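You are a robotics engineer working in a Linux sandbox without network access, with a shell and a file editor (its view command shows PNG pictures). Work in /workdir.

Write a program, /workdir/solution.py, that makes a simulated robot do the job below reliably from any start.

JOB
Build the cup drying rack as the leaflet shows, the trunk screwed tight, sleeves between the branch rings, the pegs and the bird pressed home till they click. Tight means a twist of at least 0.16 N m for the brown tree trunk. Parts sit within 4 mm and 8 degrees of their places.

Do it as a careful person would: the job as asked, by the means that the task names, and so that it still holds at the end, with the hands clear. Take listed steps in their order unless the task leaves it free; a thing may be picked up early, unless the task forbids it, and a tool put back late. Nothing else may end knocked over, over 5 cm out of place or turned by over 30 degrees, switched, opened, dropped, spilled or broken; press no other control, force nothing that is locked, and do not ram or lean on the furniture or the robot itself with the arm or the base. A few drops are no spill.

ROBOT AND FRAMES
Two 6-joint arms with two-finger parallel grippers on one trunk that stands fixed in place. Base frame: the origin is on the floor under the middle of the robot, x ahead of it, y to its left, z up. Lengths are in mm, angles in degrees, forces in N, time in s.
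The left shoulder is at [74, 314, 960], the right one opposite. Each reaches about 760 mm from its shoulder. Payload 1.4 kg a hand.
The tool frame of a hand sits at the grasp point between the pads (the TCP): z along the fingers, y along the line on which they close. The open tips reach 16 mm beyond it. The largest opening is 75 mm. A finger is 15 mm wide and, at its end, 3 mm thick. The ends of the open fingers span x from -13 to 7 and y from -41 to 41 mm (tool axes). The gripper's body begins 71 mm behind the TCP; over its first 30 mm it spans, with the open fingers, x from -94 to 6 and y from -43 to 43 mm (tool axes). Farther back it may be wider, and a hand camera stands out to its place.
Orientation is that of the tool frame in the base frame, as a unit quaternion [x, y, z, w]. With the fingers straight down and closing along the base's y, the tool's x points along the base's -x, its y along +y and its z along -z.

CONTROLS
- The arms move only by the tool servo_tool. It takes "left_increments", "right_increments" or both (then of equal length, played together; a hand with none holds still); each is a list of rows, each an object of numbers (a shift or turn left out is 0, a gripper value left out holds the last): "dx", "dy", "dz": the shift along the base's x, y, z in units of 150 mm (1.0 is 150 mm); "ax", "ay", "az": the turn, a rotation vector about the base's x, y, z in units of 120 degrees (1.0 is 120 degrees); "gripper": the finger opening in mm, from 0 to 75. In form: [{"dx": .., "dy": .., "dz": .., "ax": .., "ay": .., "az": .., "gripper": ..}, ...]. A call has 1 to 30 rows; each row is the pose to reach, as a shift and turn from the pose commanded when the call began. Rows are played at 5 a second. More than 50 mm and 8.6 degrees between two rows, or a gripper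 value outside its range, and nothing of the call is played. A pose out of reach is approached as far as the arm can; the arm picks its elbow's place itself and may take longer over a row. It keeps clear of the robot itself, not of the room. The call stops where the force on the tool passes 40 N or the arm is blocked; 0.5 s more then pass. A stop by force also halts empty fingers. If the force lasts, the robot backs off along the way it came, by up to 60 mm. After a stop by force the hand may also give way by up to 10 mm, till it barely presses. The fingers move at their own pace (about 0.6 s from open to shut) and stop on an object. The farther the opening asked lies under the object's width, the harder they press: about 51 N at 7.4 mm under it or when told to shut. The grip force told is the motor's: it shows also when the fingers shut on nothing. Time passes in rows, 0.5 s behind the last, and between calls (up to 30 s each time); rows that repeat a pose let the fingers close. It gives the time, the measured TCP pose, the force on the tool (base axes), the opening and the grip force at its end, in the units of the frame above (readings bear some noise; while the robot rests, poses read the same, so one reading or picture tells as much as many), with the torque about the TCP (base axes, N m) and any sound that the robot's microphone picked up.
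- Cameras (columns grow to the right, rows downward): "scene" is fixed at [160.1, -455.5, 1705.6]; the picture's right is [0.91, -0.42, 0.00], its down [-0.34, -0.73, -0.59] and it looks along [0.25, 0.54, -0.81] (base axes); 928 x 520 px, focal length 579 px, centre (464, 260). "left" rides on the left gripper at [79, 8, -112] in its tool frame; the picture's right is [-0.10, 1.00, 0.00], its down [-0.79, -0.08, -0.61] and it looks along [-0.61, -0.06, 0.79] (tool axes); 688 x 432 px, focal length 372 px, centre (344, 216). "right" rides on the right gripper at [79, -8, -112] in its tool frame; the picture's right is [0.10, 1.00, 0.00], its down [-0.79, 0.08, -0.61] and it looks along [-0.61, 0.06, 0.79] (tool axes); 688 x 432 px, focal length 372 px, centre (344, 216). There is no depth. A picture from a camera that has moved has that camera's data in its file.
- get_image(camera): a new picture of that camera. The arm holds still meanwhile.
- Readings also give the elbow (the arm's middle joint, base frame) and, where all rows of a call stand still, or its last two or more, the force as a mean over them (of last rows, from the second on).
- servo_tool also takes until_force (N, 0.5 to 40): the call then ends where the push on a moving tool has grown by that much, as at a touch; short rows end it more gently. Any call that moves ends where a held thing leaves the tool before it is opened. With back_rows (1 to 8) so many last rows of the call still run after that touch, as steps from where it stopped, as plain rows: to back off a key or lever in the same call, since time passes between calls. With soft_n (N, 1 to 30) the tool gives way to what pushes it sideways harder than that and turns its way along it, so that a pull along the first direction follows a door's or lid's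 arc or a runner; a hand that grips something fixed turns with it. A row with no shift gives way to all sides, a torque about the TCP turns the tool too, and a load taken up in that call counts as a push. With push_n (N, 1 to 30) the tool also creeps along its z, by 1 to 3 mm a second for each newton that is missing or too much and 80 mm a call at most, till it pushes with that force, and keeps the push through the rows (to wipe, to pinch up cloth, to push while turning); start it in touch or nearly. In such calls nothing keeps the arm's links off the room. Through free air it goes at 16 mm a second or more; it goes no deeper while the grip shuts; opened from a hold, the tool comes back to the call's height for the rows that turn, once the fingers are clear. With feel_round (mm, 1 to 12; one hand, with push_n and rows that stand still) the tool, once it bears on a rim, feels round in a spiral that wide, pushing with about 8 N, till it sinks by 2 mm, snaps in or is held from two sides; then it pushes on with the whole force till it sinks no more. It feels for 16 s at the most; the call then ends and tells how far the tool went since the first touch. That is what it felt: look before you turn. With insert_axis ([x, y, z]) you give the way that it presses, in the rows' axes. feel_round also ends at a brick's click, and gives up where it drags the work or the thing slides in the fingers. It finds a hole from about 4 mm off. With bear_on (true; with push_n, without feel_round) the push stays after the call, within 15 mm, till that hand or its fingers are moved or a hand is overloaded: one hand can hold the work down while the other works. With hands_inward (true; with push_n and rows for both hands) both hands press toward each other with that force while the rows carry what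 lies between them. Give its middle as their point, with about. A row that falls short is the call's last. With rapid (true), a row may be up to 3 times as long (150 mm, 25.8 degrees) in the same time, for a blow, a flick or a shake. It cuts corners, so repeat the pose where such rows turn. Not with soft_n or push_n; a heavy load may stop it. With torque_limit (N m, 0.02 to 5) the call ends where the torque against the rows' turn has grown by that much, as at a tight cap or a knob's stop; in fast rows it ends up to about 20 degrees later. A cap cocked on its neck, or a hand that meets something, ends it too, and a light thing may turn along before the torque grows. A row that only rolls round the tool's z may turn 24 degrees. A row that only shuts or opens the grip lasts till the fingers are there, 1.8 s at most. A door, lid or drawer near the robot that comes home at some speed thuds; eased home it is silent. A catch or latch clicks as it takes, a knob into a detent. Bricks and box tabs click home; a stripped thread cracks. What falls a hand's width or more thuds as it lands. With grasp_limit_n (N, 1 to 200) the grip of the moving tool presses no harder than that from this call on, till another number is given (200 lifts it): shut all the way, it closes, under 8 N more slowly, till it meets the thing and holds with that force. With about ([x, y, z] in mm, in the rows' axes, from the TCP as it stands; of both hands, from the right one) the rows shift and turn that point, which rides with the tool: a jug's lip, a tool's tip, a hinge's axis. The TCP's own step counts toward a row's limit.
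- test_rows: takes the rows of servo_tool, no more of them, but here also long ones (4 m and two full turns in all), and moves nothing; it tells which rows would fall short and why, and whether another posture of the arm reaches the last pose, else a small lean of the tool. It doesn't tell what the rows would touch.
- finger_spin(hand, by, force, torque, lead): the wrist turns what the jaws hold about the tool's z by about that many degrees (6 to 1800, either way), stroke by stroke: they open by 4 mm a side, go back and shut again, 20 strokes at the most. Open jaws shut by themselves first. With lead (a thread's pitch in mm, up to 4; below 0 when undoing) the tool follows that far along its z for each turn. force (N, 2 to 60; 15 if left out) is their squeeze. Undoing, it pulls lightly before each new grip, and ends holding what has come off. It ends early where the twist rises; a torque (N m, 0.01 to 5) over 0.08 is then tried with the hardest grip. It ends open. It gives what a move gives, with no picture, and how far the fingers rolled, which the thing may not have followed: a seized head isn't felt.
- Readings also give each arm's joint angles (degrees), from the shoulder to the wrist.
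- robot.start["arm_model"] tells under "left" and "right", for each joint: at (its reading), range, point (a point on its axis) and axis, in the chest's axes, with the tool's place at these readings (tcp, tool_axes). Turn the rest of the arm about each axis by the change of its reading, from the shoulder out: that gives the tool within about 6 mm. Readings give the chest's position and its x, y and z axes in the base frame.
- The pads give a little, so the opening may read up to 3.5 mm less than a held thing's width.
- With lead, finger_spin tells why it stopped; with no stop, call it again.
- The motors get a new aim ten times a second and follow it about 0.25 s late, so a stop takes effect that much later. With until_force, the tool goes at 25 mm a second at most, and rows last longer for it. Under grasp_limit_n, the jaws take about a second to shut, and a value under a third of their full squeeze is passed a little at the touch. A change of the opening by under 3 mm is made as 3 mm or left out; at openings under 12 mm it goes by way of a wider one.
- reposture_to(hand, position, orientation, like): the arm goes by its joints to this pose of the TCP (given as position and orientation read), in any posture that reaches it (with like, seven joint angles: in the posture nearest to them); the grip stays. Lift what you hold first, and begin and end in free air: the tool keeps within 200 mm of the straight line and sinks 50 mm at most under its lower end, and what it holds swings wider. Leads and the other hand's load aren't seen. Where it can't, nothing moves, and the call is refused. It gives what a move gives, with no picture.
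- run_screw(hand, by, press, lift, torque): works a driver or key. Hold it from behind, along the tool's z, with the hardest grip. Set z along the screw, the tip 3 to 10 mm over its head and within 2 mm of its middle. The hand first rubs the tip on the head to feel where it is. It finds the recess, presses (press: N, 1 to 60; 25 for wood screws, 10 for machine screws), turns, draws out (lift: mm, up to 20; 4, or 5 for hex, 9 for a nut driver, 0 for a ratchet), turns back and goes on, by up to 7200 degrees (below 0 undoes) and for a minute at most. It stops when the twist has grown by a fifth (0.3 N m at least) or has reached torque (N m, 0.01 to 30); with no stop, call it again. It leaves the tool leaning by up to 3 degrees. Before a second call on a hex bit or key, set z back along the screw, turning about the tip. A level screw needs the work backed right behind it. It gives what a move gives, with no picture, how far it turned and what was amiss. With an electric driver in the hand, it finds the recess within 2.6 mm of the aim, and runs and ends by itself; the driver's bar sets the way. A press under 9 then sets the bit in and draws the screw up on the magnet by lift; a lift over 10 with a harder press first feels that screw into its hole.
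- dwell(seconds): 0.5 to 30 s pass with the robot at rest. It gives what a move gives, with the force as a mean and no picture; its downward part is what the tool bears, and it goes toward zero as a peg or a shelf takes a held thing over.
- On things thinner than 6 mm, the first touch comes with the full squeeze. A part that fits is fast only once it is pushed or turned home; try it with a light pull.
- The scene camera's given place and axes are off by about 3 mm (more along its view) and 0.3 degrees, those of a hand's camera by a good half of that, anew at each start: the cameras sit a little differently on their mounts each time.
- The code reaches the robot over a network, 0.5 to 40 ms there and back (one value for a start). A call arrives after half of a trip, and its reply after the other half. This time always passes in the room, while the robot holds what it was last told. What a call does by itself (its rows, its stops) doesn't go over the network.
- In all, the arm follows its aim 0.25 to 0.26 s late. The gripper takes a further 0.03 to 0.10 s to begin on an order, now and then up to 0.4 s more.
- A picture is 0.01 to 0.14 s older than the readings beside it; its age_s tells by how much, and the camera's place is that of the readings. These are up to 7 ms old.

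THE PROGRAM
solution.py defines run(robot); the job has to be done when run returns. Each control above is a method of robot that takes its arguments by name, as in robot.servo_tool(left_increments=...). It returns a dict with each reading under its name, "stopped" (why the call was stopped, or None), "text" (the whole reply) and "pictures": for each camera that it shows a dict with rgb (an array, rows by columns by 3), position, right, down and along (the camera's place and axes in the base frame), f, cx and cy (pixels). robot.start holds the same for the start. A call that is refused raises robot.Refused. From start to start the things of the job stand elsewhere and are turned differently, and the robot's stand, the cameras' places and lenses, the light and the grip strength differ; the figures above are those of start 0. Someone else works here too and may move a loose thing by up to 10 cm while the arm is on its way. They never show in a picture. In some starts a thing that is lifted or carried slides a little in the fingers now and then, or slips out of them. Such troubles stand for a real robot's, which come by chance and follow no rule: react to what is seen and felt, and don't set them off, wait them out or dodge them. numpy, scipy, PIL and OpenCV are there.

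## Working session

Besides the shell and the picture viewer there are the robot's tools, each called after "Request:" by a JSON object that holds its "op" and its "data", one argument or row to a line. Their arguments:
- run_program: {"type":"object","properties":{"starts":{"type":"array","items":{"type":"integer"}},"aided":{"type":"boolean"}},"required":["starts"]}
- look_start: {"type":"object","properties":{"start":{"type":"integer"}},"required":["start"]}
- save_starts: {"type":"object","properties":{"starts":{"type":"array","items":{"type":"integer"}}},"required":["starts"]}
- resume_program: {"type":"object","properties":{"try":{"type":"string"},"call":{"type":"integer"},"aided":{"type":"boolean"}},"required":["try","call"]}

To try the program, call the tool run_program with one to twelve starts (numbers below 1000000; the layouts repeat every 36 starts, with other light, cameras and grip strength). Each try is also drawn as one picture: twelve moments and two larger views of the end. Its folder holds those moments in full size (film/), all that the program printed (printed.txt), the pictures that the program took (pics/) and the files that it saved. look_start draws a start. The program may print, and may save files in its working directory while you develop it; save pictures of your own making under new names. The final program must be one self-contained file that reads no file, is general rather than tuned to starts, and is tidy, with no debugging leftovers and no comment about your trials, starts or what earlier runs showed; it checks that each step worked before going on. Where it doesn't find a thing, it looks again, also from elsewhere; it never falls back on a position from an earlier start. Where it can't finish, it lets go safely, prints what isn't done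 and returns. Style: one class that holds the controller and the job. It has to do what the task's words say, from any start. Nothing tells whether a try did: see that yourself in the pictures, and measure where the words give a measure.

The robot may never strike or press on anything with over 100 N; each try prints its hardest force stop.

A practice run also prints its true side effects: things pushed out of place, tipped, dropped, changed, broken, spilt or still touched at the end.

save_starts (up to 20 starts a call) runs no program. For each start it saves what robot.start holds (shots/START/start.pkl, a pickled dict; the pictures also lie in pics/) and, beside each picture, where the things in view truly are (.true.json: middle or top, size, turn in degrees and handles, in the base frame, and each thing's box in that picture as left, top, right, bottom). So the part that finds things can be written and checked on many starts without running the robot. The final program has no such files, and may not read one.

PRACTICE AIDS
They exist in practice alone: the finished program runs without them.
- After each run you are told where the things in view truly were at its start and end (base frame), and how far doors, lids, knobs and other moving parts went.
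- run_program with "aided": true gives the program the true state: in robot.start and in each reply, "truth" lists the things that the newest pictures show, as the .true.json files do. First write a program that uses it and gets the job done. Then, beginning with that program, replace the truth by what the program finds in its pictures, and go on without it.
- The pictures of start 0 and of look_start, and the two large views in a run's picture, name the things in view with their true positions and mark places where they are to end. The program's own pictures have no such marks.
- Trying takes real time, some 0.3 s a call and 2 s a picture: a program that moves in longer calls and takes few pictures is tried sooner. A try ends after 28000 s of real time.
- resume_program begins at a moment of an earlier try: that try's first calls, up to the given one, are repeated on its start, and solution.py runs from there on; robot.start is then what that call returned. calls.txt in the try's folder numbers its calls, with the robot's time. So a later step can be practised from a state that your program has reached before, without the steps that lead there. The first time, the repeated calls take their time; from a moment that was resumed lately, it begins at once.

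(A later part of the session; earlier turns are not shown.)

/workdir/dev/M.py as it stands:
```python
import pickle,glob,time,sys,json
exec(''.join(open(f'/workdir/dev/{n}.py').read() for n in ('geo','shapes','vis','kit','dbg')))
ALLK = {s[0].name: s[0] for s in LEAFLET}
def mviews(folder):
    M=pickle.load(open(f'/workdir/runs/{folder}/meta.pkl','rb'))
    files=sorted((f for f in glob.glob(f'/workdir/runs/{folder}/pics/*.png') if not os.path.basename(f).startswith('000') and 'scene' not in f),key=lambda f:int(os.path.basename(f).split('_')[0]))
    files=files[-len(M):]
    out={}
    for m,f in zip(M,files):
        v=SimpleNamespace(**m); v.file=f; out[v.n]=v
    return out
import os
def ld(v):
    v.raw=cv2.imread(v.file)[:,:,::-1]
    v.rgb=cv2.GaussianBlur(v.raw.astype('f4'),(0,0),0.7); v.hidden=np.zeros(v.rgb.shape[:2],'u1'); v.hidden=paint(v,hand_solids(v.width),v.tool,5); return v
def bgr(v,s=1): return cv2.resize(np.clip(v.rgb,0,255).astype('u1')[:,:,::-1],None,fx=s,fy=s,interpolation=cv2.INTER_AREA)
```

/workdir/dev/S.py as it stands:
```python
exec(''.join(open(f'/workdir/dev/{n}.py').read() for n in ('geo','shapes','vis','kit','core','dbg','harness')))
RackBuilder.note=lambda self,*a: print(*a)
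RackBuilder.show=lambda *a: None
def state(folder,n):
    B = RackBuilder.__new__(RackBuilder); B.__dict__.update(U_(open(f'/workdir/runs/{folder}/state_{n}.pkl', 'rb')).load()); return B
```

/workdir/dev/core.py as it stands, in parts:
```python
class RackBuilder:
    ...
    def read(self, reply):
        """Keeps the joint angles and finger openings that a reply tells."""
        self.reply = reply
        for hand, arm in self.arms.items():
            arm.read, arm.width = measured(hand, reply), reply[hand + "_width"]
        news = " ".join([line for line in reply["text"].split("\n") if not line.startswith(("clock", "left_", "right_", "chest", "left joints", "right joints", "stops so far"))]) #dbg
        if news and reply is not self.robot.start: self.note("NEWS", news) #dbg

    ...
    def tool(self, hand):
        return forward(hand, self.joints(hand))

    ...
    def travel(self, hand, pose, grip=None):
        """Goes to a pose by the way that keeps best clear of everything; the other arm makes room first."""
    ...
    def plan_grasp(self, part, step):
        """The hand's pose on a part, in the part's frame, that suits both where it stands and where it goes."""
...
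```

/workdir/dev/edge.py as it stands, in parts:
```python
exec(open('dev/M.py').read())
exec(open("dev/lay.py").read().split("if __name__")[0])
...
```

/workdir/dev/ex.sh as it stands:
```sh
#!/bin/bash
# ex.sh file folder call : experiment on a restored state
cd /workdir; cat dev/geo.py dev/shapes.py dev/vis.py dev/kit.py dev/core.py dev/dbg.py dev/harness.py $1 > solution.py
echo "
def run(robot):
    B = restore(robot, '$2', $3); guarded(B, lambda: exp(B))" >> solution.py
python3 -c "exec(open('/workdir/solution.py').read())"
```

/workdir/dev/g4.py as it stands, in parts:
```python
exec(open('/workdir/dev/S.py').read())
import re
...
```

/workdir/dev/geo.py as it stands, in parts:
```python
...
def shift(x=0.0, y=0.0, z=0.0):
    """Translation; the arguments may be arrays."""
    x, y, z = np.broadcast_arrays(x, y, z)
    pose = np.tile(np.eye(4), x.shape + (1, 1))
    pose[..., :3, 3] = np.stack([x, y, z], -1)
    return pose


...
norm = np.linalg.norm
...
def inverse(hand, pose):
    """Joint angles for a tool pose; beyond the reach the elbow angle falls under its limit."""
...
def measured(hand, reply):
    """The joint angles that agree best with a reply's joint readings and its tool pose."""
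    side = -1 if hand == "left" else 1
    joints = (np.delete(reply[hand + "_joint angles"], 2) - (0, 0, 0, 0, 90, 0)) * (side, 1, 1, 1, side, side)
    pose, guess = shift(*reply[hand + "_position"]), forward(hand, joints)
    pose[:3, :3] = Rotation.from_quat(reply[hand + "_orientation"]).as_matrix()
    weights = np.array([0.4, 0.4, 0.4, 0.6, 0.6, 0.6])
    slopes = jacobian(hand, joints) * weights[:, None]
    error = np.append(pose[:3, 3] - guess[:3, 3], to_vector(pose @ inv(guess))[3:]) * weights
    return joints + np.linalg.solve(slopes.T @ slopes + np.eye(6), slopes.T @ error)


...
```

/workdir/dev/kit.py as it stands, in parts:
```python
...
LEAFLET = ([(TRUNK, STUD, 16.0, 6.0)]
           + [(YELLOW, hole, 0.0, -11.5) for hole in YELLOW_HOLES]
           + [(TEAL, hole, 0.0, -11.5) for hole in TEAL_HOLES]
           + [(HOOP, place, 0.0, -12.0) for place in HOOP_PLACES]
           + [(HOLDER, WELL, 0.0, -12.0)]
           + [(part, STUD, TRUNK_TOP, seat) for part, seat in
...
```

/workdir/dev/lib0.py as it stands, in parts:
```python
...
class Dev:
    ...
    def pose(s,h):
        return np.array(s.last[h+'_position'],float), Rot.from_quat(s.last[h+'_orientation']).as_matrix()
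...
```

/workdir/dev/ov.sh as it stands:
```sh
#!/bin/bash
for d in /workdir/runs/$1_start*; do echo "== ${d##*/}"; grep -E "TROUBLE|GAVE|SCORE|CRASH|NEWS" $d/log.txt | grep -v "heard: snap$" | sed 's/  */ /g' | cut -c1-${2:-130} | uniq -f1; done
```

```bash
cd /workdir; dev/ov.sh 061; grep -c MISS runs/061*/log.txt | tr '\n' ' '; grep -h "shoulder lift" runs/061*/log.txt | wc -l
```

```text
== 061_start1512
 76 TROUBLE a pose is out of the right arm's reach
 860 SCORE 16 ok [] g0 o0 p0
== 061_start1513
 371 NEWS left hand out of reach, approached as far as the arm can: row 1 (row 1: the arm can't take that pose from this posture; 
 371 TROUBLE the left arm stopped short (out of reach)
 373 NEWS left hand out of reach, approached as far as the arm can: row 1 (row 1: joint 4 at its end (1 is at the shoulder); short
 373 TROUBLE the left arm stopped short (out of reach)
 398 TROUBLE the base was not where it had been
 514 NEWS stopped in row 1 (left hand): the force on the tool passed its limit at 49 N (the readings are from after the stop); the
 514 TROUBLE the left arm stopped short (stopped in row 1 (left hand): the force on the tool passed its limit at 49 N (the reading
 542 TROUBLE the hoop was not where it had been
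 714 TROUBLE no hoop was found
 836 GAVE UP 12 no hoop was found
 840 SCORE 16 BAD ['hoop [118, 130, -29] y-44 t106', 'holder [-207, -66, -4] y0 t0', 'green [-81, -299, -96] y-45 t0', 'sleeve [-2
== 061_start1514
 759 SCORE 16 ok [] g0 o0 p0
== 061_start1515
 810 NEWS heard: snap stopped in row 6 (right hand): the arm was blocked; the commanded pose is now the measured one
 818 SCORE 16 ok [] g0 o1 p0
== 061_start1516
 718 SCORE 16 ok [] g0 o0 p0
== 061_start1517
 799 SCORE 16 ok [] g0 o0 p0
== 061_start1518
 802 SCORE 16 ok [] g0 o0 p0
== 061_start1519
 787 SCORE 16 ok [] g1 o0 p0
== 061_start1520
 552 TROUBLE the holder was not where it had been
 779 SCORE 16 ok [] g0 o1 p1
== 061_start1521
 661 NEWS right hand out of reach, approached as far as the arm can: row 1 (row 1: the arm can't take that pose from this posture;
 661 TROUBLE the right arm stopped short (out of reach)
 731 NEWS right hand out of reach, approached as far as the arm can: row 1 (row 1: the arm can't take that pose from this posture;
 731 TROUBLE the right arm stopped short (out of reach)
 816 SCORE 16 ok [] g0 o0 p0
== 061_start1522
 754 SCORE 16 ok [] g0 o0 p0
== 061_start1523
 350 NEWS heard: snap stopped in row 7 (left hand): the arm was blocked; the commanded pose is now the measured one
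 651 TROUBLE the hoop would not go in
1373 SCORE 16 ok [] g0 o0 p0
runs/061_start1512/log.txt:3 runs/061_start1513/log.txt:4 runs/061_start1514/log.txt:1 runs/061_start1515/log.txt:2 runs/061_start1516/log.txt:0 runs/061_start1517/log.txt:2 runs/061_start1518/log.txt:1 runs/061_start1519/log.txt:1 runs/061_start1520/log.txt:0 runs/061_start1521/log.txt:3 runs/061_start1522/log.txt:1 runs/061_start1523/log.txt:29 30
```

```bash
cd /workdir; awk '$1>=350 && $1<=545' runs/061_start1513/log.txt | cut -c1-260 | grep -v "lined up\|dropped\|CHECKPOINT step\|gap\|tray"
```

```text
 351     at [99.7 12.3 29.9] lean 0.2 held 0.92/98 by [ 0.2 -0.2 -0.1  0.  -0.1  0. ] base 0.97/112 by [-1.4  4.4 -1.3 -0.  -0.1 -0.1]
 355     at [113.3 -26.2  10.6] lean 1.3 held 0.98/107 by [-0.1  0.1 -0.   0.1  0.   0. ] base 0.95/97 by [ 0.6  0.7  0.6 -0.2  0.1 -0.3]
 364     at [111.6 -19.   -4.7] lean 1.2 held 0.92/88 by [ 0.1  0.1 -0.1  0.1  0.1 -0. ] base 1.00/106 by [-0.4  3.  -0.7  0.3 -0.1 -0. ]
 365 NEWS heard: snap
 366   IN teal peg attempt (0, 0) []
 369   CHECK teal peg 0.86/139 [-0.4  1.1 -1.3] lean 3.8 yaw -0.1 click True base 0.97/88 by [ 0.4 -1.1  1.2 -0.4 -0.1  0.3]
 369 plan teal peg [585. 203. 749.] worth 18.4 margin 9.3
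 369 take teal peg [585. 203. 749.] tilt 20 z 86 [-10.  57.  53.  50.  -0.  -0.]
 371 NEWS left hand out of reach, approached as far as the arm can: row 1 (row 1: the arm can't take that pose from this posture; short by 0.0 mm and 4.0 degrees)
 371 STOP lead [ 0.  -1.2 -0.3 -1.3  1.   0.8] [-4.3, 0.3, -1.6]
 371 TROUBLE the left arm stopped short (out of reach)
 371 CHECKPOINT trouble t=916
 373 NEWS left hand out of reach, approached as far as the arm can: row 1 (row 1: joint 4 at its end (1 is at the shoulder); short by 6.0 mm and 0.0 degrees)
 373 STOP lead [-0.  -4.1  2.8 -4.1 -0.   0.1] [3.8, 0.5, -1.3]
 373 TROUBLE the left arm stopped short (out of reach)
 373 CHECKPOINT trouble t=917
 376   shoulder lift 40 of 40 [-10.  69.  20.  75.  -1.  -1.] [-10.  64.  15.  75.  -0.  -1.]
 379 search base 1.00 238 [424.2  -42.01 764.89   0.21   0.02  39.13]
 385 base off [-5.2   4.01  0.  ] 2.290577938002343
 385 plan teal peg [584. 204. 749.] worth 18.5 margin 9.7
 385 take teal peg [584. 204. 749.] tilt 20 z 86 [-10.  57.  54.  50.  -0.  -0.]
 387   seen 0.93/118 [10.3  1.2  0.2  0.8  0.4  0. ]
 392   grip 10.4 off [ 2.  -0.2  2.7 -0.2  0.5 -0.3] moved [-0.8  0.1  0. ]
 395   shoulder lift 9 of 22 [-10.  70.  27.  67.  -1.  -0.] [-10.  70.  25.  68.  -1.  -0.]
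 396   lifted held 0.98/91 by [ 1.   1.2  1.3  0.2 -0.6  0. ]
 396   enter margin 9.8 [-30.  50.  64.  48.   2.   5.]
 398     at [149.9  77.8  54.1] lean 8.3 held 0.94/96 by [-0.  -0.3  0.  -0.  -0.  -0.1] base 0.06/9 by [-0.  0.  0.  0.  0. -0.]
 398 TROUBLE the base was not where it had been
 398 CHECKPOINT trouble t=979
 403 search base 1.00 226 [423.37 -41.2  764.01   0.32   0.08  39.17]
 403 base off [-4.37  3.2   0.  ] 2.2577904885882276
 403   enter margin 9.7 [-30.  49.  64.  47.   2.   5.]
 405     at [94.5 55.6 23.9] lean 1.8 held 0.92/94 by [ 0.4 -0.3 -0.1 -0.4 -0.3  0.1] base 0.99/183 by [ 1.8 -0.8 -1.6  0.3 -0.1  0.2]
 409     at [112.   14.8  10.4] lean 1.1 held 0.99/102 by [-0.1  0.1  0.1  0.4 -0.  -0. ] base 0.98/111 by [-2.1 -0.8  0.5 -0.1  0.  -0.4]
 428     at [109.8  18.7   1.5] lean 0.8 held 0.96/99 by [ 0.1  0.1 -0.1 -0.1  0.   0.1] base 1.00/106 by [-0.4  2.  -1.1  0.3 -0.1  0. ]
 428   MISS teal peg attempt (0, 0) []
 433     at [109.8  18.    3.9] lean 0.6 held 0.96/99 by [-0.9  0.2  1.5  0.  -0.  -0. ] base 1.00/110 by [ 1.4  0.2 -0.3  0.  -0.2  0. ]
 446     at [112.   20.7  -6.8] lean 1.6 held 0.85/82 w0.85 by [-1.6  0.7  1.6  0.3  0.3 -0.1] base 1.00/104 by [-1.6  1.9 -0.7  0.2  0.1  0.1]
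 447 NEWS heard: snap
 449   IN teal peg attempt (0, 0) []
 452   CHECK teal peg 0.89/132 [-0.5  1.  -1.9] lean 4.1 yaw 0.1 click True base 1.00/89 by [-0.7 -1.1  1.4 -0.5  0.3  0.2]
 452 plan teal peg [577. 156. 749.] worth 18.3 margin 13.6
 452 take teal peg [577. 156. 749.] tilt 25 z 78 [-16.  53.  64.  38.  -0.  -1.]
 455   seen 0.98/135 [  0.3 -16.6   0.1   0.6   0.1   0. ]
 460   grip 10.4 off [ 5.  -0.3  2.1 -0.1  0.9  0.1] moved [ 0.3 -1.1  0.2]
 463   lifted held 0.98/85 by [-0.1  0.7  0.4 -0.2  0.1  0.1]
 463   enter margin 11.3 [-29.  36.  90.  29.   1.   2.]
 465     at [95.7 98.9 25.2] lean 0.4 held 0.96/96 by [ 0.6 -0.3 -0.   0.1 -0.5 -0. ] base 1.00/171 by [-0.9  1.3 -1.9  0.2 -0.1 -0.1]
 469     at [114.   58.    7.1] lean 0.9 held 0.97/99 by [ 0.1  0.3 -0.1  0.4 -0.  -0.1] base 1.00/123 by [ 1.8  0.1 -0.8  0.1 -0.2  0.1]
 488     at [114.5  61.2   0.3] lean 1.5 held 0.94/94 by [-0.1  0.3  0.1  0.2  0.1 -0. ] base 1.00/115 by [-1.2  1.7 -0.7  0.4  0.1  0.1]
 488   MISS teal peg attempt (0, 0) []
 493     at [113.1  54.1  10.8] lean 1.2 held 0.96/98 by [-0.3 -0.2  0.4 -0.4 -0.1  0. ] base 0.99/109 by [-0.5 -0.3  0.6 -0.1  0.2 -0. ]
 501     at [112.3  59.7  -6.4] lean 1.2 held 0.88/77 by [ 0.5  0.2  0.3  0.3 -0.2 -0.1] base 1.00/124 by [-1.1  1.9 -1.   0.4 -0.2  0.1]
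 502 NEWS heard: snap
 503   IN teal peg attempt (0, 0) []
 506   CHECK teal peg 0.89/143 [-0.3  1.1 -1.5] lean 3.1 yaw -0.2 click True base 0.98/93 by [-0.3  0.1  0.6 -0.2 -0.1 -0. ]
 506 plan hoop [420. 274. 749.] worth 16.1 margin 5.3
 506 take hoop [420. 274. 749.] tilt 10 z 64 [ -4.  29. 106.  34.   0.   3.]
 509   seen 0.84/158 [15.3  4.2 -1.9 -0.3 -1.7  3.3]
 514 NEWS stopped in row 1 (left hand): the force on the tool passed its limit at 49 N (the readings are from after the stop); the commanded pose is now the measured one
 514 STOP lead [  0.1   9.8   3.6 -10.1   3.6  -0.2] [-4.9, -1.0, 2.8]
 514 TROUBLE the left arm stopped short (stopped in row 1 (left hand): the force on the tool passed its limit at 49 N (the readings are from after the stop); the commanded pose is now the measured one)
 514 CHECKPOINT trouble t=1333
 518 search base 1.00 208 [423.61 -41.43 763.91   0.18   0.18  39.24]
 518 base off [-4.61  3.43  0.  ] 2.1825026776102163
 518 plan hoop [419. 231. 749.] worth 16.1 margin 5.3
 518 take hoop [419. 231. 749.] tilt 10 z 64 [-11.  30. 105.  35.  -1.  -3.]
 520   seen 0.47/102 [10.7 -5.3  1.3 -0.2 -0.7  2.8]
 542 TROUBLE the hoop was not where it had been
 542 CHECKPOINT trouble t=1407
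```

```bash
cd /workdir; python3 - <<'E'
exec(open('dev/S.py').read())
T=pickle.load(open('runs/061_start1513/truth.pkl','rb'))
last={}
for n,tr in T:
    if n>560: break
    out=[]
    for k in ('purple tray','rack base'):
        for t in tr:
            if k in t['name']:
                v=(*np.round(t['centre'][:2]).astype(int).tolist(),int(t['yaw']))
                if k not in last or norm(np.subtract(v,last[k]))>2.5: out.append((k,v)); last[k]=v
    if out: print(n,out)
    if n in (506,509,518,520): print(n,[(np.round(t['centre']).astype(int).tolist(),t['yaw'],t.get('tilt')) for t in tr if 'hoop' in t['name']])
for n in (371,373,398,514):
    B=state('061_start1513',n); a=B.arms['left']; print(n,a.read.round(1),a.aim.round(1),a.offset.round(1),B.tool('left')[:3,3].round(1))
E
head -30 runs/061_start1513/log.txt | cut -c1-330; sed -n '365,378p;506,516p' runs/061_start1513/calls.txt
```

```text
3 [('rack base', (507, -26, -96))]
49 [('rack base', (419, -21, 42))]
506 [([392, 305, 784], -91.0, 0), ([391, 262, 784], -91.0, 7), ([391, 222, 784], -91.0, 7), ([391, 133, 760], 89.0, 106)]
509 [([392, 305, 784], -91.0, 0), ([391, 262, 784], -91.0, 7), ([391, 222, 784], -91.0, 7), ([391, 133, 760], 89.0, 106)]
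518 [([393, 309, 784], -91.0, 7), ([392, 262, 784], -91.0, 7), ([391, 226, 784], -91.0, 0), ([391, 133, 759], 89.0, 106)]
520 [([393, 309, 784], -91.0, 7), ([392, 262, 784], -91.0, 7), ([391, 226, 784], -91.0, 0), ([391, 133, 759], 89.0, 106)]
371 [-7.5 55.7 47.2 63.7 -1.4 -2. ] [-7.5 54.6 46.9 62.4 -0.5 -1.2] [-2.7  0.  -0.7 -4.9  1.1  0.9] [578.6 206.8 873.7]
373 [-7.7 70.7 20.5 82.1 -1.6 -2.2] [-7.7 68.9 21.5 80.8 -1.6 -2.2] [-2.7  0.  -0.7 -4.9  1.1  0.9] [574.4 206.5 860.7]
398 [-24.9  34.2  79.5  50.4  -6.8   6.1] [-26.6  35.6  79.   49.1  -0.2   5.6] [-2.7  0.  -0.7 -4.9  1.1  0.9] [481.9 104.7 899.5]
514 [  0.4  24.3 108.7  40.8  -4.5   1.2] [  0.4  24.3 108.7  40.8  -4.5   1.2] [-2.7  0.  -0.7 -4.9  1.1  0.9] [416.7 297.8 836.1]
   3 search base 1.00 428 [497.61   3.38 744.12  -0.18   6.62 -95.84]
  14 search base 1.00 402 [504.47  -4.36 771.25   3.01   2.04 -92.17]
  20 offsets [-2.6  0.1 -0.7 -4.9  1.   0.8  0.3  1.9 -0.3 -2.8 -0.   0.6  1.7  2.9  3.9 -0.5 -1.1 -0.4] rms [0.7 1.2 0.6 1.  1.4 0.6]
  22 offsets [-2.7  0.  -0.7 -4.9  1.1  0.9  0.3  1.9 -0.3 -2.8 -0.1  0.8  1.5  3.   4.1 -0.5 -1.1 -0.6] rms [0.7 1.2 0.6 1.  1.3 0.5]
  24 tray [ 444. -343.   -7.]
  26 tray [ 444. -343.   -6.]
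  28 tray [ 444. -340.   -6.]
  31 tray [486. 242.  -8.]
  33 tray [486. 242.  -8.]
  35 tray [483. 242.  -8.]
  35 FOUND 20 [('pin', 451, -400, 0.96), ('tru', 543, -433, 0.68), ('hol', 345, -256, 0.74), ('bir', 334, -364, 0.86), ('gre', 541, -288, 0.9), ('sle', 379, -418, 1.0), ('sle', 384, -363, 1.0), ('ora', 439, -273, 1.0), ('yel', 537, 211, 0.9), ('yel', 530, 162, 0.85), ('tea', 579, 155, 0.95), ('yel', 545, 309, 1.0), ('yel', 539, 
  35 CHECKPOINT surveyed t=181
  35 gap 19.395049849438067
  35 base off [-95.74  14.83   0.  ] 140.94185860983606
  35 gap 19.395049849438067
  35 haul right 26 of 26 tilt 5
  44 hauled, off by [ 1.3 -7.   2.9 -0.7 -0.1 -2.8]
  49 search base 1.00 394 [425.69 -41.46 766.96  -0.16   0.18  38.69]
  49 base off [-6.69  3.46  0.  ] 2.738479180736306
  49 CHECKPOINT step 0 t=221
  49 plan trunk [ 543. -433.  749.] worth 18.1 margin 7.9
  49 take trunk [ 543. -433.  749.] tilt 15 z 112 [-15.  52.  55.  58.  -0.  -0.]
  51   seen 1.00/217 [ 4.2 -0.6  1.5 -0.7 -0.3 -0. ]
  56   grip 10.4 off [-0.4 -0.3 -1.5  0.1 -0.2  0.2] moved [ 0.1  0.4 -0.1]
  59   lifted held 0.99/129 by [ 0.2  1.4  0.5  0.2 -0.1  0.1]
  59   enter margin 10.8 [40. 40. 69. 55.  1.  1.]
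  61     at [-31.   39.   38.7] lean 1.2 held 0.99/130 by [ 0.1 -0.1 -0.  -0.  -0.1  0. ] base 1.00/229 by [ 3.   0.9  2.9  0.1 -0.5 -0.1]
  65     at [15.7 35.4 25.4] lean 0.8 held 0.95/131 by [-0.1 -0.2 -0.1 -0.4  0.3 -0.1] base 1.00/207 by [-0.8 -0.8 -1.1 -0.1  0.3 -0.2]
  68       lined up in 3 [-0.4  0.2 -0.1] from 1.7 [[-0.3, 0.2, nan], [-0.0, 0.2, nan], [nan, 0.1, nan]]
  69       dropped [13.  35.6 13.5]
365 685.2 s servo_tool
366 686.9 s servo_tool
367 688.4 s servo_tool
368 690.1 s servo_tool
369 690.1 s get_image
370 694.7 s servo_tool
371 696.1 s servo_tool
372 697.2 s servo_tool
373 697.9 s servo_tool
374 699.0 s servo_tool
375 700.2 s servo_tool
376 702.2 s servo_tool
377 705.7 s servo_tool
378 707.4 s servo_tool
506 888.6 s get_image
507 892.6 s servo_tool
508 894.1 s servo_tool
509 894.1 s get_image
510 896.1 s servo_tool
511 898.2 s servo_tool
512 899.3 s servo_tool
513 900.5 s servo_tool
514 901.3 s servo_tool
515 903.4 s servo_tool
516 906.5 s servo_tool
```

```bash
cd /workdir; python3 - <<'E'
exec(open('dev/S.py').read())
T=pickle.load(open('runs/061_start1513/truth.pkl','rb'))
last=None
for n,tr in T:
    if n>510: break
    v=[(*np.round(t['centre']).astype(int).tolist(),t.get('tilt')) for t in tr if 'hoop' in t['name']]
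    if v and (last is None or len(v)!=len(last) or np.abs(np.subtract(v,last)).max()>2): print(n,v); last=v
E
awk '$1>=290 && $1<=350' runs/061_start1513/log.txt | cut -c1-200 | grep -v "lined up\|dropped\|CHECKPOINT step\|gap\|tray"
```

```text
3 [(406, 327, 784, 0), (403, 287, 784, 0), (401, 247, 784, 0), (398, 207, 784, 0)]
398 [(393, 304, 784, 0), (391, 262, 784, 5), (390, 222, 784, 6), (387, 171, 787, 26)]
403 [(393, 304, 784, 0), (391, 262, 785, 5), (390, 222, 784, 6), (391, 133, 760, 106)]
 291   CHECK yellow peg 0.94/94 [-0.2  0.1  0.9] lean 0.6 yaw 0.3 click True base 1.00/225 by [ 1.7 -0.4  0.5 -0.1  0.   0.2]
 291 plan teal peg [588. 254. 749.] worth 17.9 margin 9.7
 291 take teal peg [588. 254. 749.] tilt 30 z 66 [-5. 47. 78. 24.  0.  0.]
 294   seen 0.98/170 [ 9.7  2.8 -0.   0.7 -0.1 -0. ]
 298   grip 10.4 off [-0.3  0.5 -0.3  0.  -0.3  0. ] moved [-0.  -0.4  0.2]
 301   lifted held 0.98/106 by [-0.2  0.4 -0.3 -0.6  0.2  0. ]
 301   enter margin 10.2 [-33.  61.  50.  39.   1.   3.]
 303     at [101.4 -20.3  26.9] lean 0.3 held 0.93/99 by [ 0.6 -0.1 -0.  -0.  -0.1  0.2] base 0.95/104 by [-1.3 -0.5  0.1 -0.3  0.2 -0.7]
 307     at [111.2 -62.8   8.3] lean 0.9 held 0.99/106 by [-0.3  0.3  0.   0.3 -0.  -0.2] base 0.99/71 by [ 1.3 -1.1  0.3  0.1 -0.   0.2]
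 316     at [111.1 -60.2   1. ] lean 0.1 held 0.92/97 by [ 0.1  0.1 -0.   0.2  0.1 -0.1] base 0.97/72 by [ 0.7  3.5 -1.1  0.7 -0.1  0.1]
 316   MISS teal peg attempt (0, 0) []
 322     at [112.7 -65.1   8.2] lean 1.4 held 0.98/105 by [-1.1  0.2  1.1 -0.  -0.3 -0. ] base 1.00/69 by [ 0.6 -0.2  0.4  0.4 -0.1  0.2]
 331     at [111.8 -60.   -6.5] lean 1.0 held 0.88/80 w0.88 by [-0.8 -0.1  0.9 -0.1  0.3  0.1] base 0.99/76 by [-0.2  3.6 -1.8  0.1 -0.2  0. ]
 332 NEWS heard: snap
 334   IN teal peg attempt (0, 0) []
 337   CHECK teal peg 0.89/163 [-0.3  1.1 -1.6] lean 2.1 yaw 0.0 click True base 1.00/50 by [ 0.7 -2.9  1.  -0.3 -0.2  0.2]
 337 plan teal peg [593. 303. 750.] worth 18.4 margin 11.6
 337 take teal peg [593. 303. 750.] tilt 25 z 78 [ 0. 52. 66. 37.  0.  0.]
 341   seen 0.95/148 [ 8.9  4.1  0.1  0.8 -0.1 -0. ]
 346   grip 10.4 off [1.8 0.1 2.3 0.1 0.  0.2] moved [-0.   0.1  0.3]
 349   lifted held 0.97/105 by [ 1.   0.8 -0.5 -0.1 -0.3 -0. ]
 349   enter margin 10.4 [-32.  56.  55.  45.  -1.  -1.]
```

```bash
cd /workdir; python3 - <<'E'
import cv2,numpy as np
ims=[cv2.imread('runs/061_start1513/o%04d.jpg'%n) for n in (387,396,398,403)]
cv2.imwrite('z.png',np.vstack([np.hstack(ims[:2]),np.hstack(ims[2:])]))
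E
sed -n '386,399p' runs/061_start1513/calls.txt
```

```text
386 726.0 s servo_tool
387 726.0 s get_image
388 728.4 s servo_tool
389 729.5 s servo_tool
390 730.6 s servo_tool
391 731.7 s servo_tool
392 733.2 s servo_tool
393 735.0 s servo_tool
394 736.3 s servo_tool
395 737.4 s servo_tool
396 737.4 s get_image
397 740.9 s servo_tool
398 740.9 s get_image
399 742.2 s servo_tool
```

View /workdir/z.png

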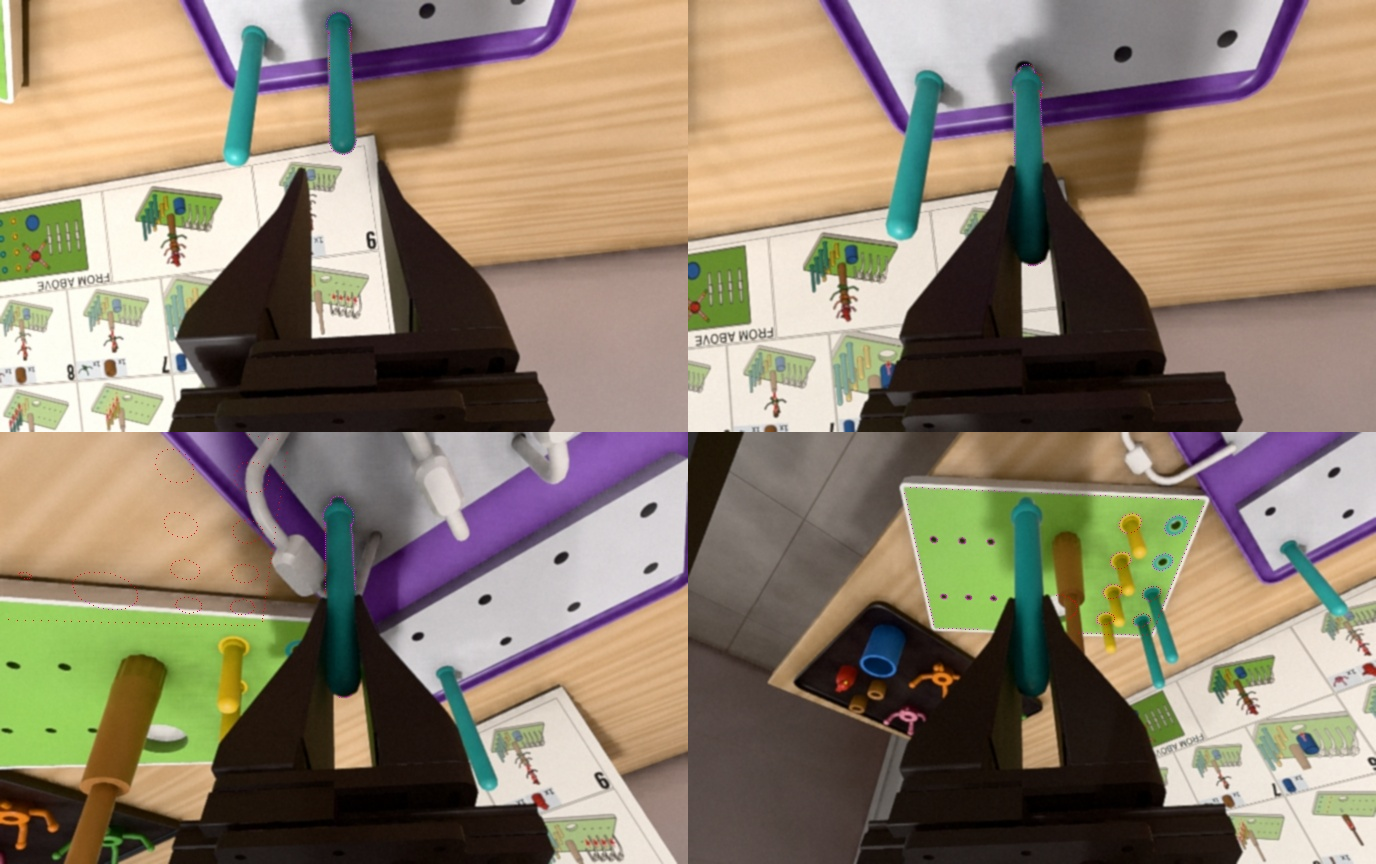

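```bash
cd /workdir; python3 - <<'E'
exec(open('dev/M.py').read())
V=mviews('061_start1513')
for n in (369,387,396,398,403,405):
    v=V[n]; j=json.load(open(v.file.replace('.png','.json')))
    print(n,os.path.basename(v.file),v.read.round(1),v.pose[:3,3].round(),v.pose[:3,2].round(2),{k:j[k] for k in j if k in('position','along','age_s')})
E
```

```text
369 415_left.png [-29.1  55.1  51.5  55.1  -1.7  -1.2] [428.  83. 934.] [ 0.72 -0.5  -0.48] {'position': [422.2, 105.3, 938.2], 'along': [0.7115, -0.4236, -0.5607], 'age_s': 0.048}
387 434_left.png [-7.8 54.9 45.4 64.4 -1.6 -1.5] [472. 233. 966.] [ 0.83 -0.2  -0.52] {'position': [459.2, 251.4, 971.2], 'along': [0.7873, -0.1297, -0.6028], 'age_s': 0.034}
396 444_left.png [-7.7 70.4 25.3 73.3 -2.  -1.2] [490. 231. 929.] [ 0.79 -0.19 -0.59] {'position': [478.2, 250.4, 934.7], 'along': [0.7389, -0.1194, -0.6632], 'age_s': 0.049}
398 446_left.png [-24.9  34.2  79.5  50.4  -6.8   6.1] [384. 164. 977.] [ 0.73 -0.44 -0.53] {'position': [373.7, 183.6, 980.8], 'along': [0.7089, -0.3613, -0.6057], 'age_s': 0.048}
403 451_left.png [-40.5  20.5  79.9  75.    0.3  -1.2] [ 258.  124. 1077.] [ 0.49 -0.56 -0.67] {'position': [253.8, 140.0, 1084.7], 'along': [0.476, -0.476, -0.7394], 'age_s': 0.041}
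405 453_left.png [-27.1  38.7  78.3  49.8   1.9   3.6] [378. 137. 949.] [ 0.64 -0.54 -0.55] {'position': [369.1, 156.9, 954.7], 'along': [0.6264, -0.4606, -0.6289], 'age_s': 0.054}
```

```bash
cd /workdir; cat > dev/e30.py <<'E'

def exp(B):
    hand='left'; arm=B.arms[hand]
    old=B.read
    def rd(reply):
        old(reply)
        t=[l for l in reply['text'].split('\n') if not l.startswith(("clock", "left_", "right_", "chest", "left joints", "right joints", "stops so far"))]
        print(B.robot.n,'read',arm.read.round(1),'aim(before)',arm.aim.round(1),reply['left_joint angles'],reply['left_position'],t)
    B.read=rd
    step=LEAFLET[len(B.seated)]; sort=step[0]
    plan=max((B.plan_grasp(p,step) for p in B.loose if p.kind is sort),key=lambda p:p.worth)
    pose=shift(z=40)@plan.part.pose@plan.grasp
    print('target',(inverse(hand,pose)-arm.offset).round(1),'lag',arm.lag.round(2))
    B.travel(hand,pose)
    print('aim after sync',arm.aim.round(1))
    def still(g=None,n=4):
        B.read(B.robot.servo_tool(left_increments=[{} if g is None else {'gripper':g}]*n))
    print(B.robot.test_rows(left_increments=[{'dx':0.0}])['text'])
    for d in (5,10,15,20,25,30): print(d,B.robot.test_rows(left_increments=[{'dx':d/150}])['text'][:200])
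    still(27.9); still(); still()
    for d in (0,5,10,15,20,25,30): print(d,B.robot.test_rows(left_increments=[{'dx':d/150}])['text'][:200])
    B.read(B.robot.servo_tool(left_increments=[{'dz':0.01}]*3))
    still()
E
dev/ex.sh dev/e30.py 061_start1513 369
```

```text
(no output)
```

Request:
{"op": "resume_program", "data": {
  "try": "061_start1513",
  "call": 369
}}

```text
start 1513: the program ran to its end; ended at 702 s after 20 calls; force stops 0; side effects: none; picture: runs/062_start1513/film.png
truly, at the start (base frame, mm): green rack base middle [507.0, -26.0, 763.0], turned -96.0 degrees; white plate hoop middle [406.0, 327.0, 784.0], turned -94.0 degrees; white plate hoop middle [403.0, 287.0, 784.0], turned -94.0 degrees; white plate hoop middle [401.0, 247.0, 784.0], turned -94.0 degrees; white plate hoop middle [398.0, 207.0, 784.0], turned -94.0 degrees; blue spoon holder middle [352.0, -236.0, 775.0], turned 88.0 degrees; large green branch ring middle [546.0, -259.0, 762.0], turned 88.0 degrees; brown trunk sleeve middle [395.0, -343.0, 759.0], turned 88.0 degrees; medium orange branch ring middle [445.0, -250.0, 762.0], turned 88.0 degrees; brown trunk sleeve middle [392.0, -398.0, 759.0], turned 88.0 degrees; small pink branch ring middle [464.0, -371.0, 762.0], turned 88.0 degrees; short yellow peg middle [527.0, 333.0, 780.0], turned 86.0 degrees; short yellow peg middle [524.0, 283.0, 780.0], turned 86.0 degrees; short yellow peg middle [520.0, 233.0, 780.0], turned 86.0 degrees; short yellow peg middle [516.0, 184.0, 780.0], turned 86.0 degrees; tall teal peg middle [577.0, 330.0, 803.0], turned 86.0 degrees
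truly, at the end (base frame, mm): green rack base middle [417.0, -20.0, 763.0], turned 43.0 degrees; white plate hoop middle [406.0, 328.0, 784.0], turned -94.0 degrees; white plate hoop middle [403.0, 288.0, 784.0], turned -94.0 degrees; white plate hoop middle [401.0, 248.0, 784.0], turned -94.0 degrees; white plate hoop middle [398.0, 208.0, 784.0], turned -94.0 degrees; blue spoon holder middle [352.0, -236.0, 775.0], turned 88.0 degrees; large green branch ring middle [546.0, -259.0, 762.0], turned 88.0 degrees; brown trunk sleeve middle [395.0, -343.0, 759.0], turned 88.0 degrees; medium orange branch ring middle [445.0, -250.0, 762.0], turned 88.0 degrees; brown trunk sleeve middle [392.0, -398.0, 759.0], turned 88.0 degrees; small pink branch ring middle [464.0, -371.0, 762.0], turned 88.0 degrees; short yellow peg middle [427.0, 72.0, 784.0], turned 56.0 degrees; short yellow peg middle [509.0, -17.0, 784.0], turned 51.0 degrees; short yellow peg middle [455.0, 42.0, 784.0], turned 31.0 degrees; short yellow peg middle [482.0, 13.0, 784.0], turned 61.0 degrees; tall teal peg middle [513.0, 41.0, 807.0], turned 54.0 degrees
target [-7.8 56.7 45.2 63.7 -1.2 -1.2] lag [0.25 1.91 1.12 1.33 0.84 0.75]
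370 read [-7.5 54.7 47.  63.  -1.4 -1.9] aim(before) [-29.2  53.2  50.6  56.2  -1.9  -1.1] [7.6, 54.7, 0.0, 47.0, 63.0, 91.4, 1.9] [564.4, 235.9, 878.2] []
aim after sync [-7.5 54.3 46.8 62.2 -0.3 -1.2]
every row is in reach
5 every row is in reach
10 every row is in reach
15 every row is in reach
20 every row is in reach
25 left hand would fall short: row 1 (row 1: the arm can't take that pose from this posture; short by 5.0 mm and 0.0 degrees; no clear posture reaches the last pose from here; it does with the tool turne
30 left hand would fall short: row 1 (row 1: the arm can't take that pose from this posture; short by 9.0 mm and 0.0 degrees; no clear posture reaches the last pose from here; it does with the tool turne
378 read [-7.6 54.2 48.  62.5 -1.6 -2. ] aim(before) [-7.5 54.3 46.8 62.2 -0.3 -1.2] [7.6, 54.2, 0.0, 48.0, 62.5, 91.6, 2.0] [563.6, 236.1, 878.4] []
379 read [-7.6 54.2 48.  62.5 -1.6 -2. ] aim(before) [-7.5 54.3 46.8 62.2 -0.3 -1.2] [7.6, 54.2, 0.0, 48.0, 62.5, 91.6, 2.0] [563.7, 236.1, 878.4] []
380 read [-7.6 54.2 48.  62.5 -1.6 -2. ] aim(before) [-7.5 54.3 46.8 62.2 -0.3 -1.2] [7.6, 54.2, 0.0, 48.0, 62.5, 91.6, 2.0] [563.7, 236.1, 878.4] []
0 every row is in reach
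5 every row is in reach
10 every row is in reach
15 every row is in reach
20 every row is in reach
25 left hand would fall short: row 1 (row 1: the arm can't take that pose from this posture; short by 7.0 mm and 0.0 degrees; no clear posture reaches the last pose from here; it does with the tool turne
30 left hand would fall short: row 1 (row 1: the arm can't take that pose from this posture; short by 9.0 mm and 0.0 degrees; no clear posture reaches the last pose from here; it does with the tool turne
388 read [-7.6 54.7 46.7 63.  -1.4 -1.9] aim(before) [-7.5 54.3 46.8 62.2 -0.3 -1.2] [7.6, 54.7, 0.0, 46.7, 63.0, 91.4, 1.9] [565.9, 235.3, 879.8] []
389 read [-7.6 54.7 46.7 63.  -1.4 -1.9] aim(before) [-7.5 54.3 46.8 62.2 -0.3 -1.2] [7.6, 54.7, 0.0, 46.7, 63.0, 91.4, 1.9] [566.1, 235.3, 880.0] []
seated 7 calls 389 real 595
```

```bash
cd /workdir; ls; ls dev; wc -l dev/core.py dev/geo.py dev/shapes.py dev/vis.py dev/kit.py; cat dev/mk.sh; cat dev/final.sh; cat dev/ex.sh
```

```text
dev
m1.png
m2.png
montage.py
pics
runs
shots
solution.py
start0
z.png
L.py
M.py
S.py
a1.py
a2.py
a3.py
b1.py
b2.py
b2out.pkl
b2out0.pkl
b3.py
b4.py
b5.py
b6.py
b7.py
b8.py
bench.pkl
core.py
core0.py
core_039.py
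core_041.py
core_042.py
core_046.py
core_047.py
core_053.py
core_057.py
cr.py
dbg.py
e1.py
e10.py
e11.py
e12.py
e13.py
e14.py
e15.py
e16.py
e17.py
e18.py
e2.py
e20.py
e21.py
e22.py
e23.py
e24.py
e25.py
e3.py
e30.py
e4.py
e5.py
e6.py
e7.py
e8.py
e9.py
ed.py
edge.py
ex.sh
f1.py
final.sh
final_v1.py
fx.sh
g1.py
g2.py
g3.py
g4.py
geo.py
h1.py
h2.py
h3.py
h4.py
h5.py
harness.py
kit.py
lay.py
lg.sh
lib0.py
load.py
m0.py
m1.py
mk.sh
ml.py
mont.py
ov.sh
p1.py
res5.pkl
shapefit.py
shapes.py
st.py
t1.py
t2.py
t3.py
t4.py
t5.py
t6.py
t7.py
t8.py
t9.py
vis.py
vis_042.py
vis_047.py
x1.py
  1180 dev/core.py
   174 dev/geo.py
   152 dev/shapes.py
   278 dev/vis.py
   110 dev/kit.py
  1894 total
#!/bin/bash
# mk.sh [folder call [stop]]
cd /workdir; cat dev/geo.py dev/shapes.py dev/vis.py dev/kit.py dev/core.py dev/dbg.py dev/harness.py > solution.py
if [ -n "$2" ]; then echo "
def run(robot):
    B = restore(robot, '$1', $2); B.stop = ${3:-99}; guarded(B, B.build)" >> solution.py
else echo "
def run(robot):
    B = RackBuilder(Counted(robot)); B.stop = ${1:-99}; guarded(B, B.build)" >> solution.py; fi
python3 -c "exec(open('/workdir/solution.py').read())"
#!/bin/bash
cd /workdir; out=${1:-solution.py}
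{ cat dev/geo.py dev/shapes.py dev/vis.py dev/kit.py; grep -v '#dbg$' dev/core.py; printf '\n\ndef run(robot):\n    RackBuilder(robot).build()\n'; } > $out
python3 -c "exec(open('$out').read())"
#!/bin/bash
# ex.sh file folder call : experiment on a restored state
cd /workdir; cat dev/geo.py dev/shapes.py dev/vis.py dev/kit.py dev/core.py dev/dbg.py dev/harness.py $1 > solution.py
echo "
def run(robot):
    B = restore(robot, '$2', $3); guarded(B, lambda: exp(B))" >> solution.py
python3 -c "exec(open('/workdir/solution.py').read())"
```

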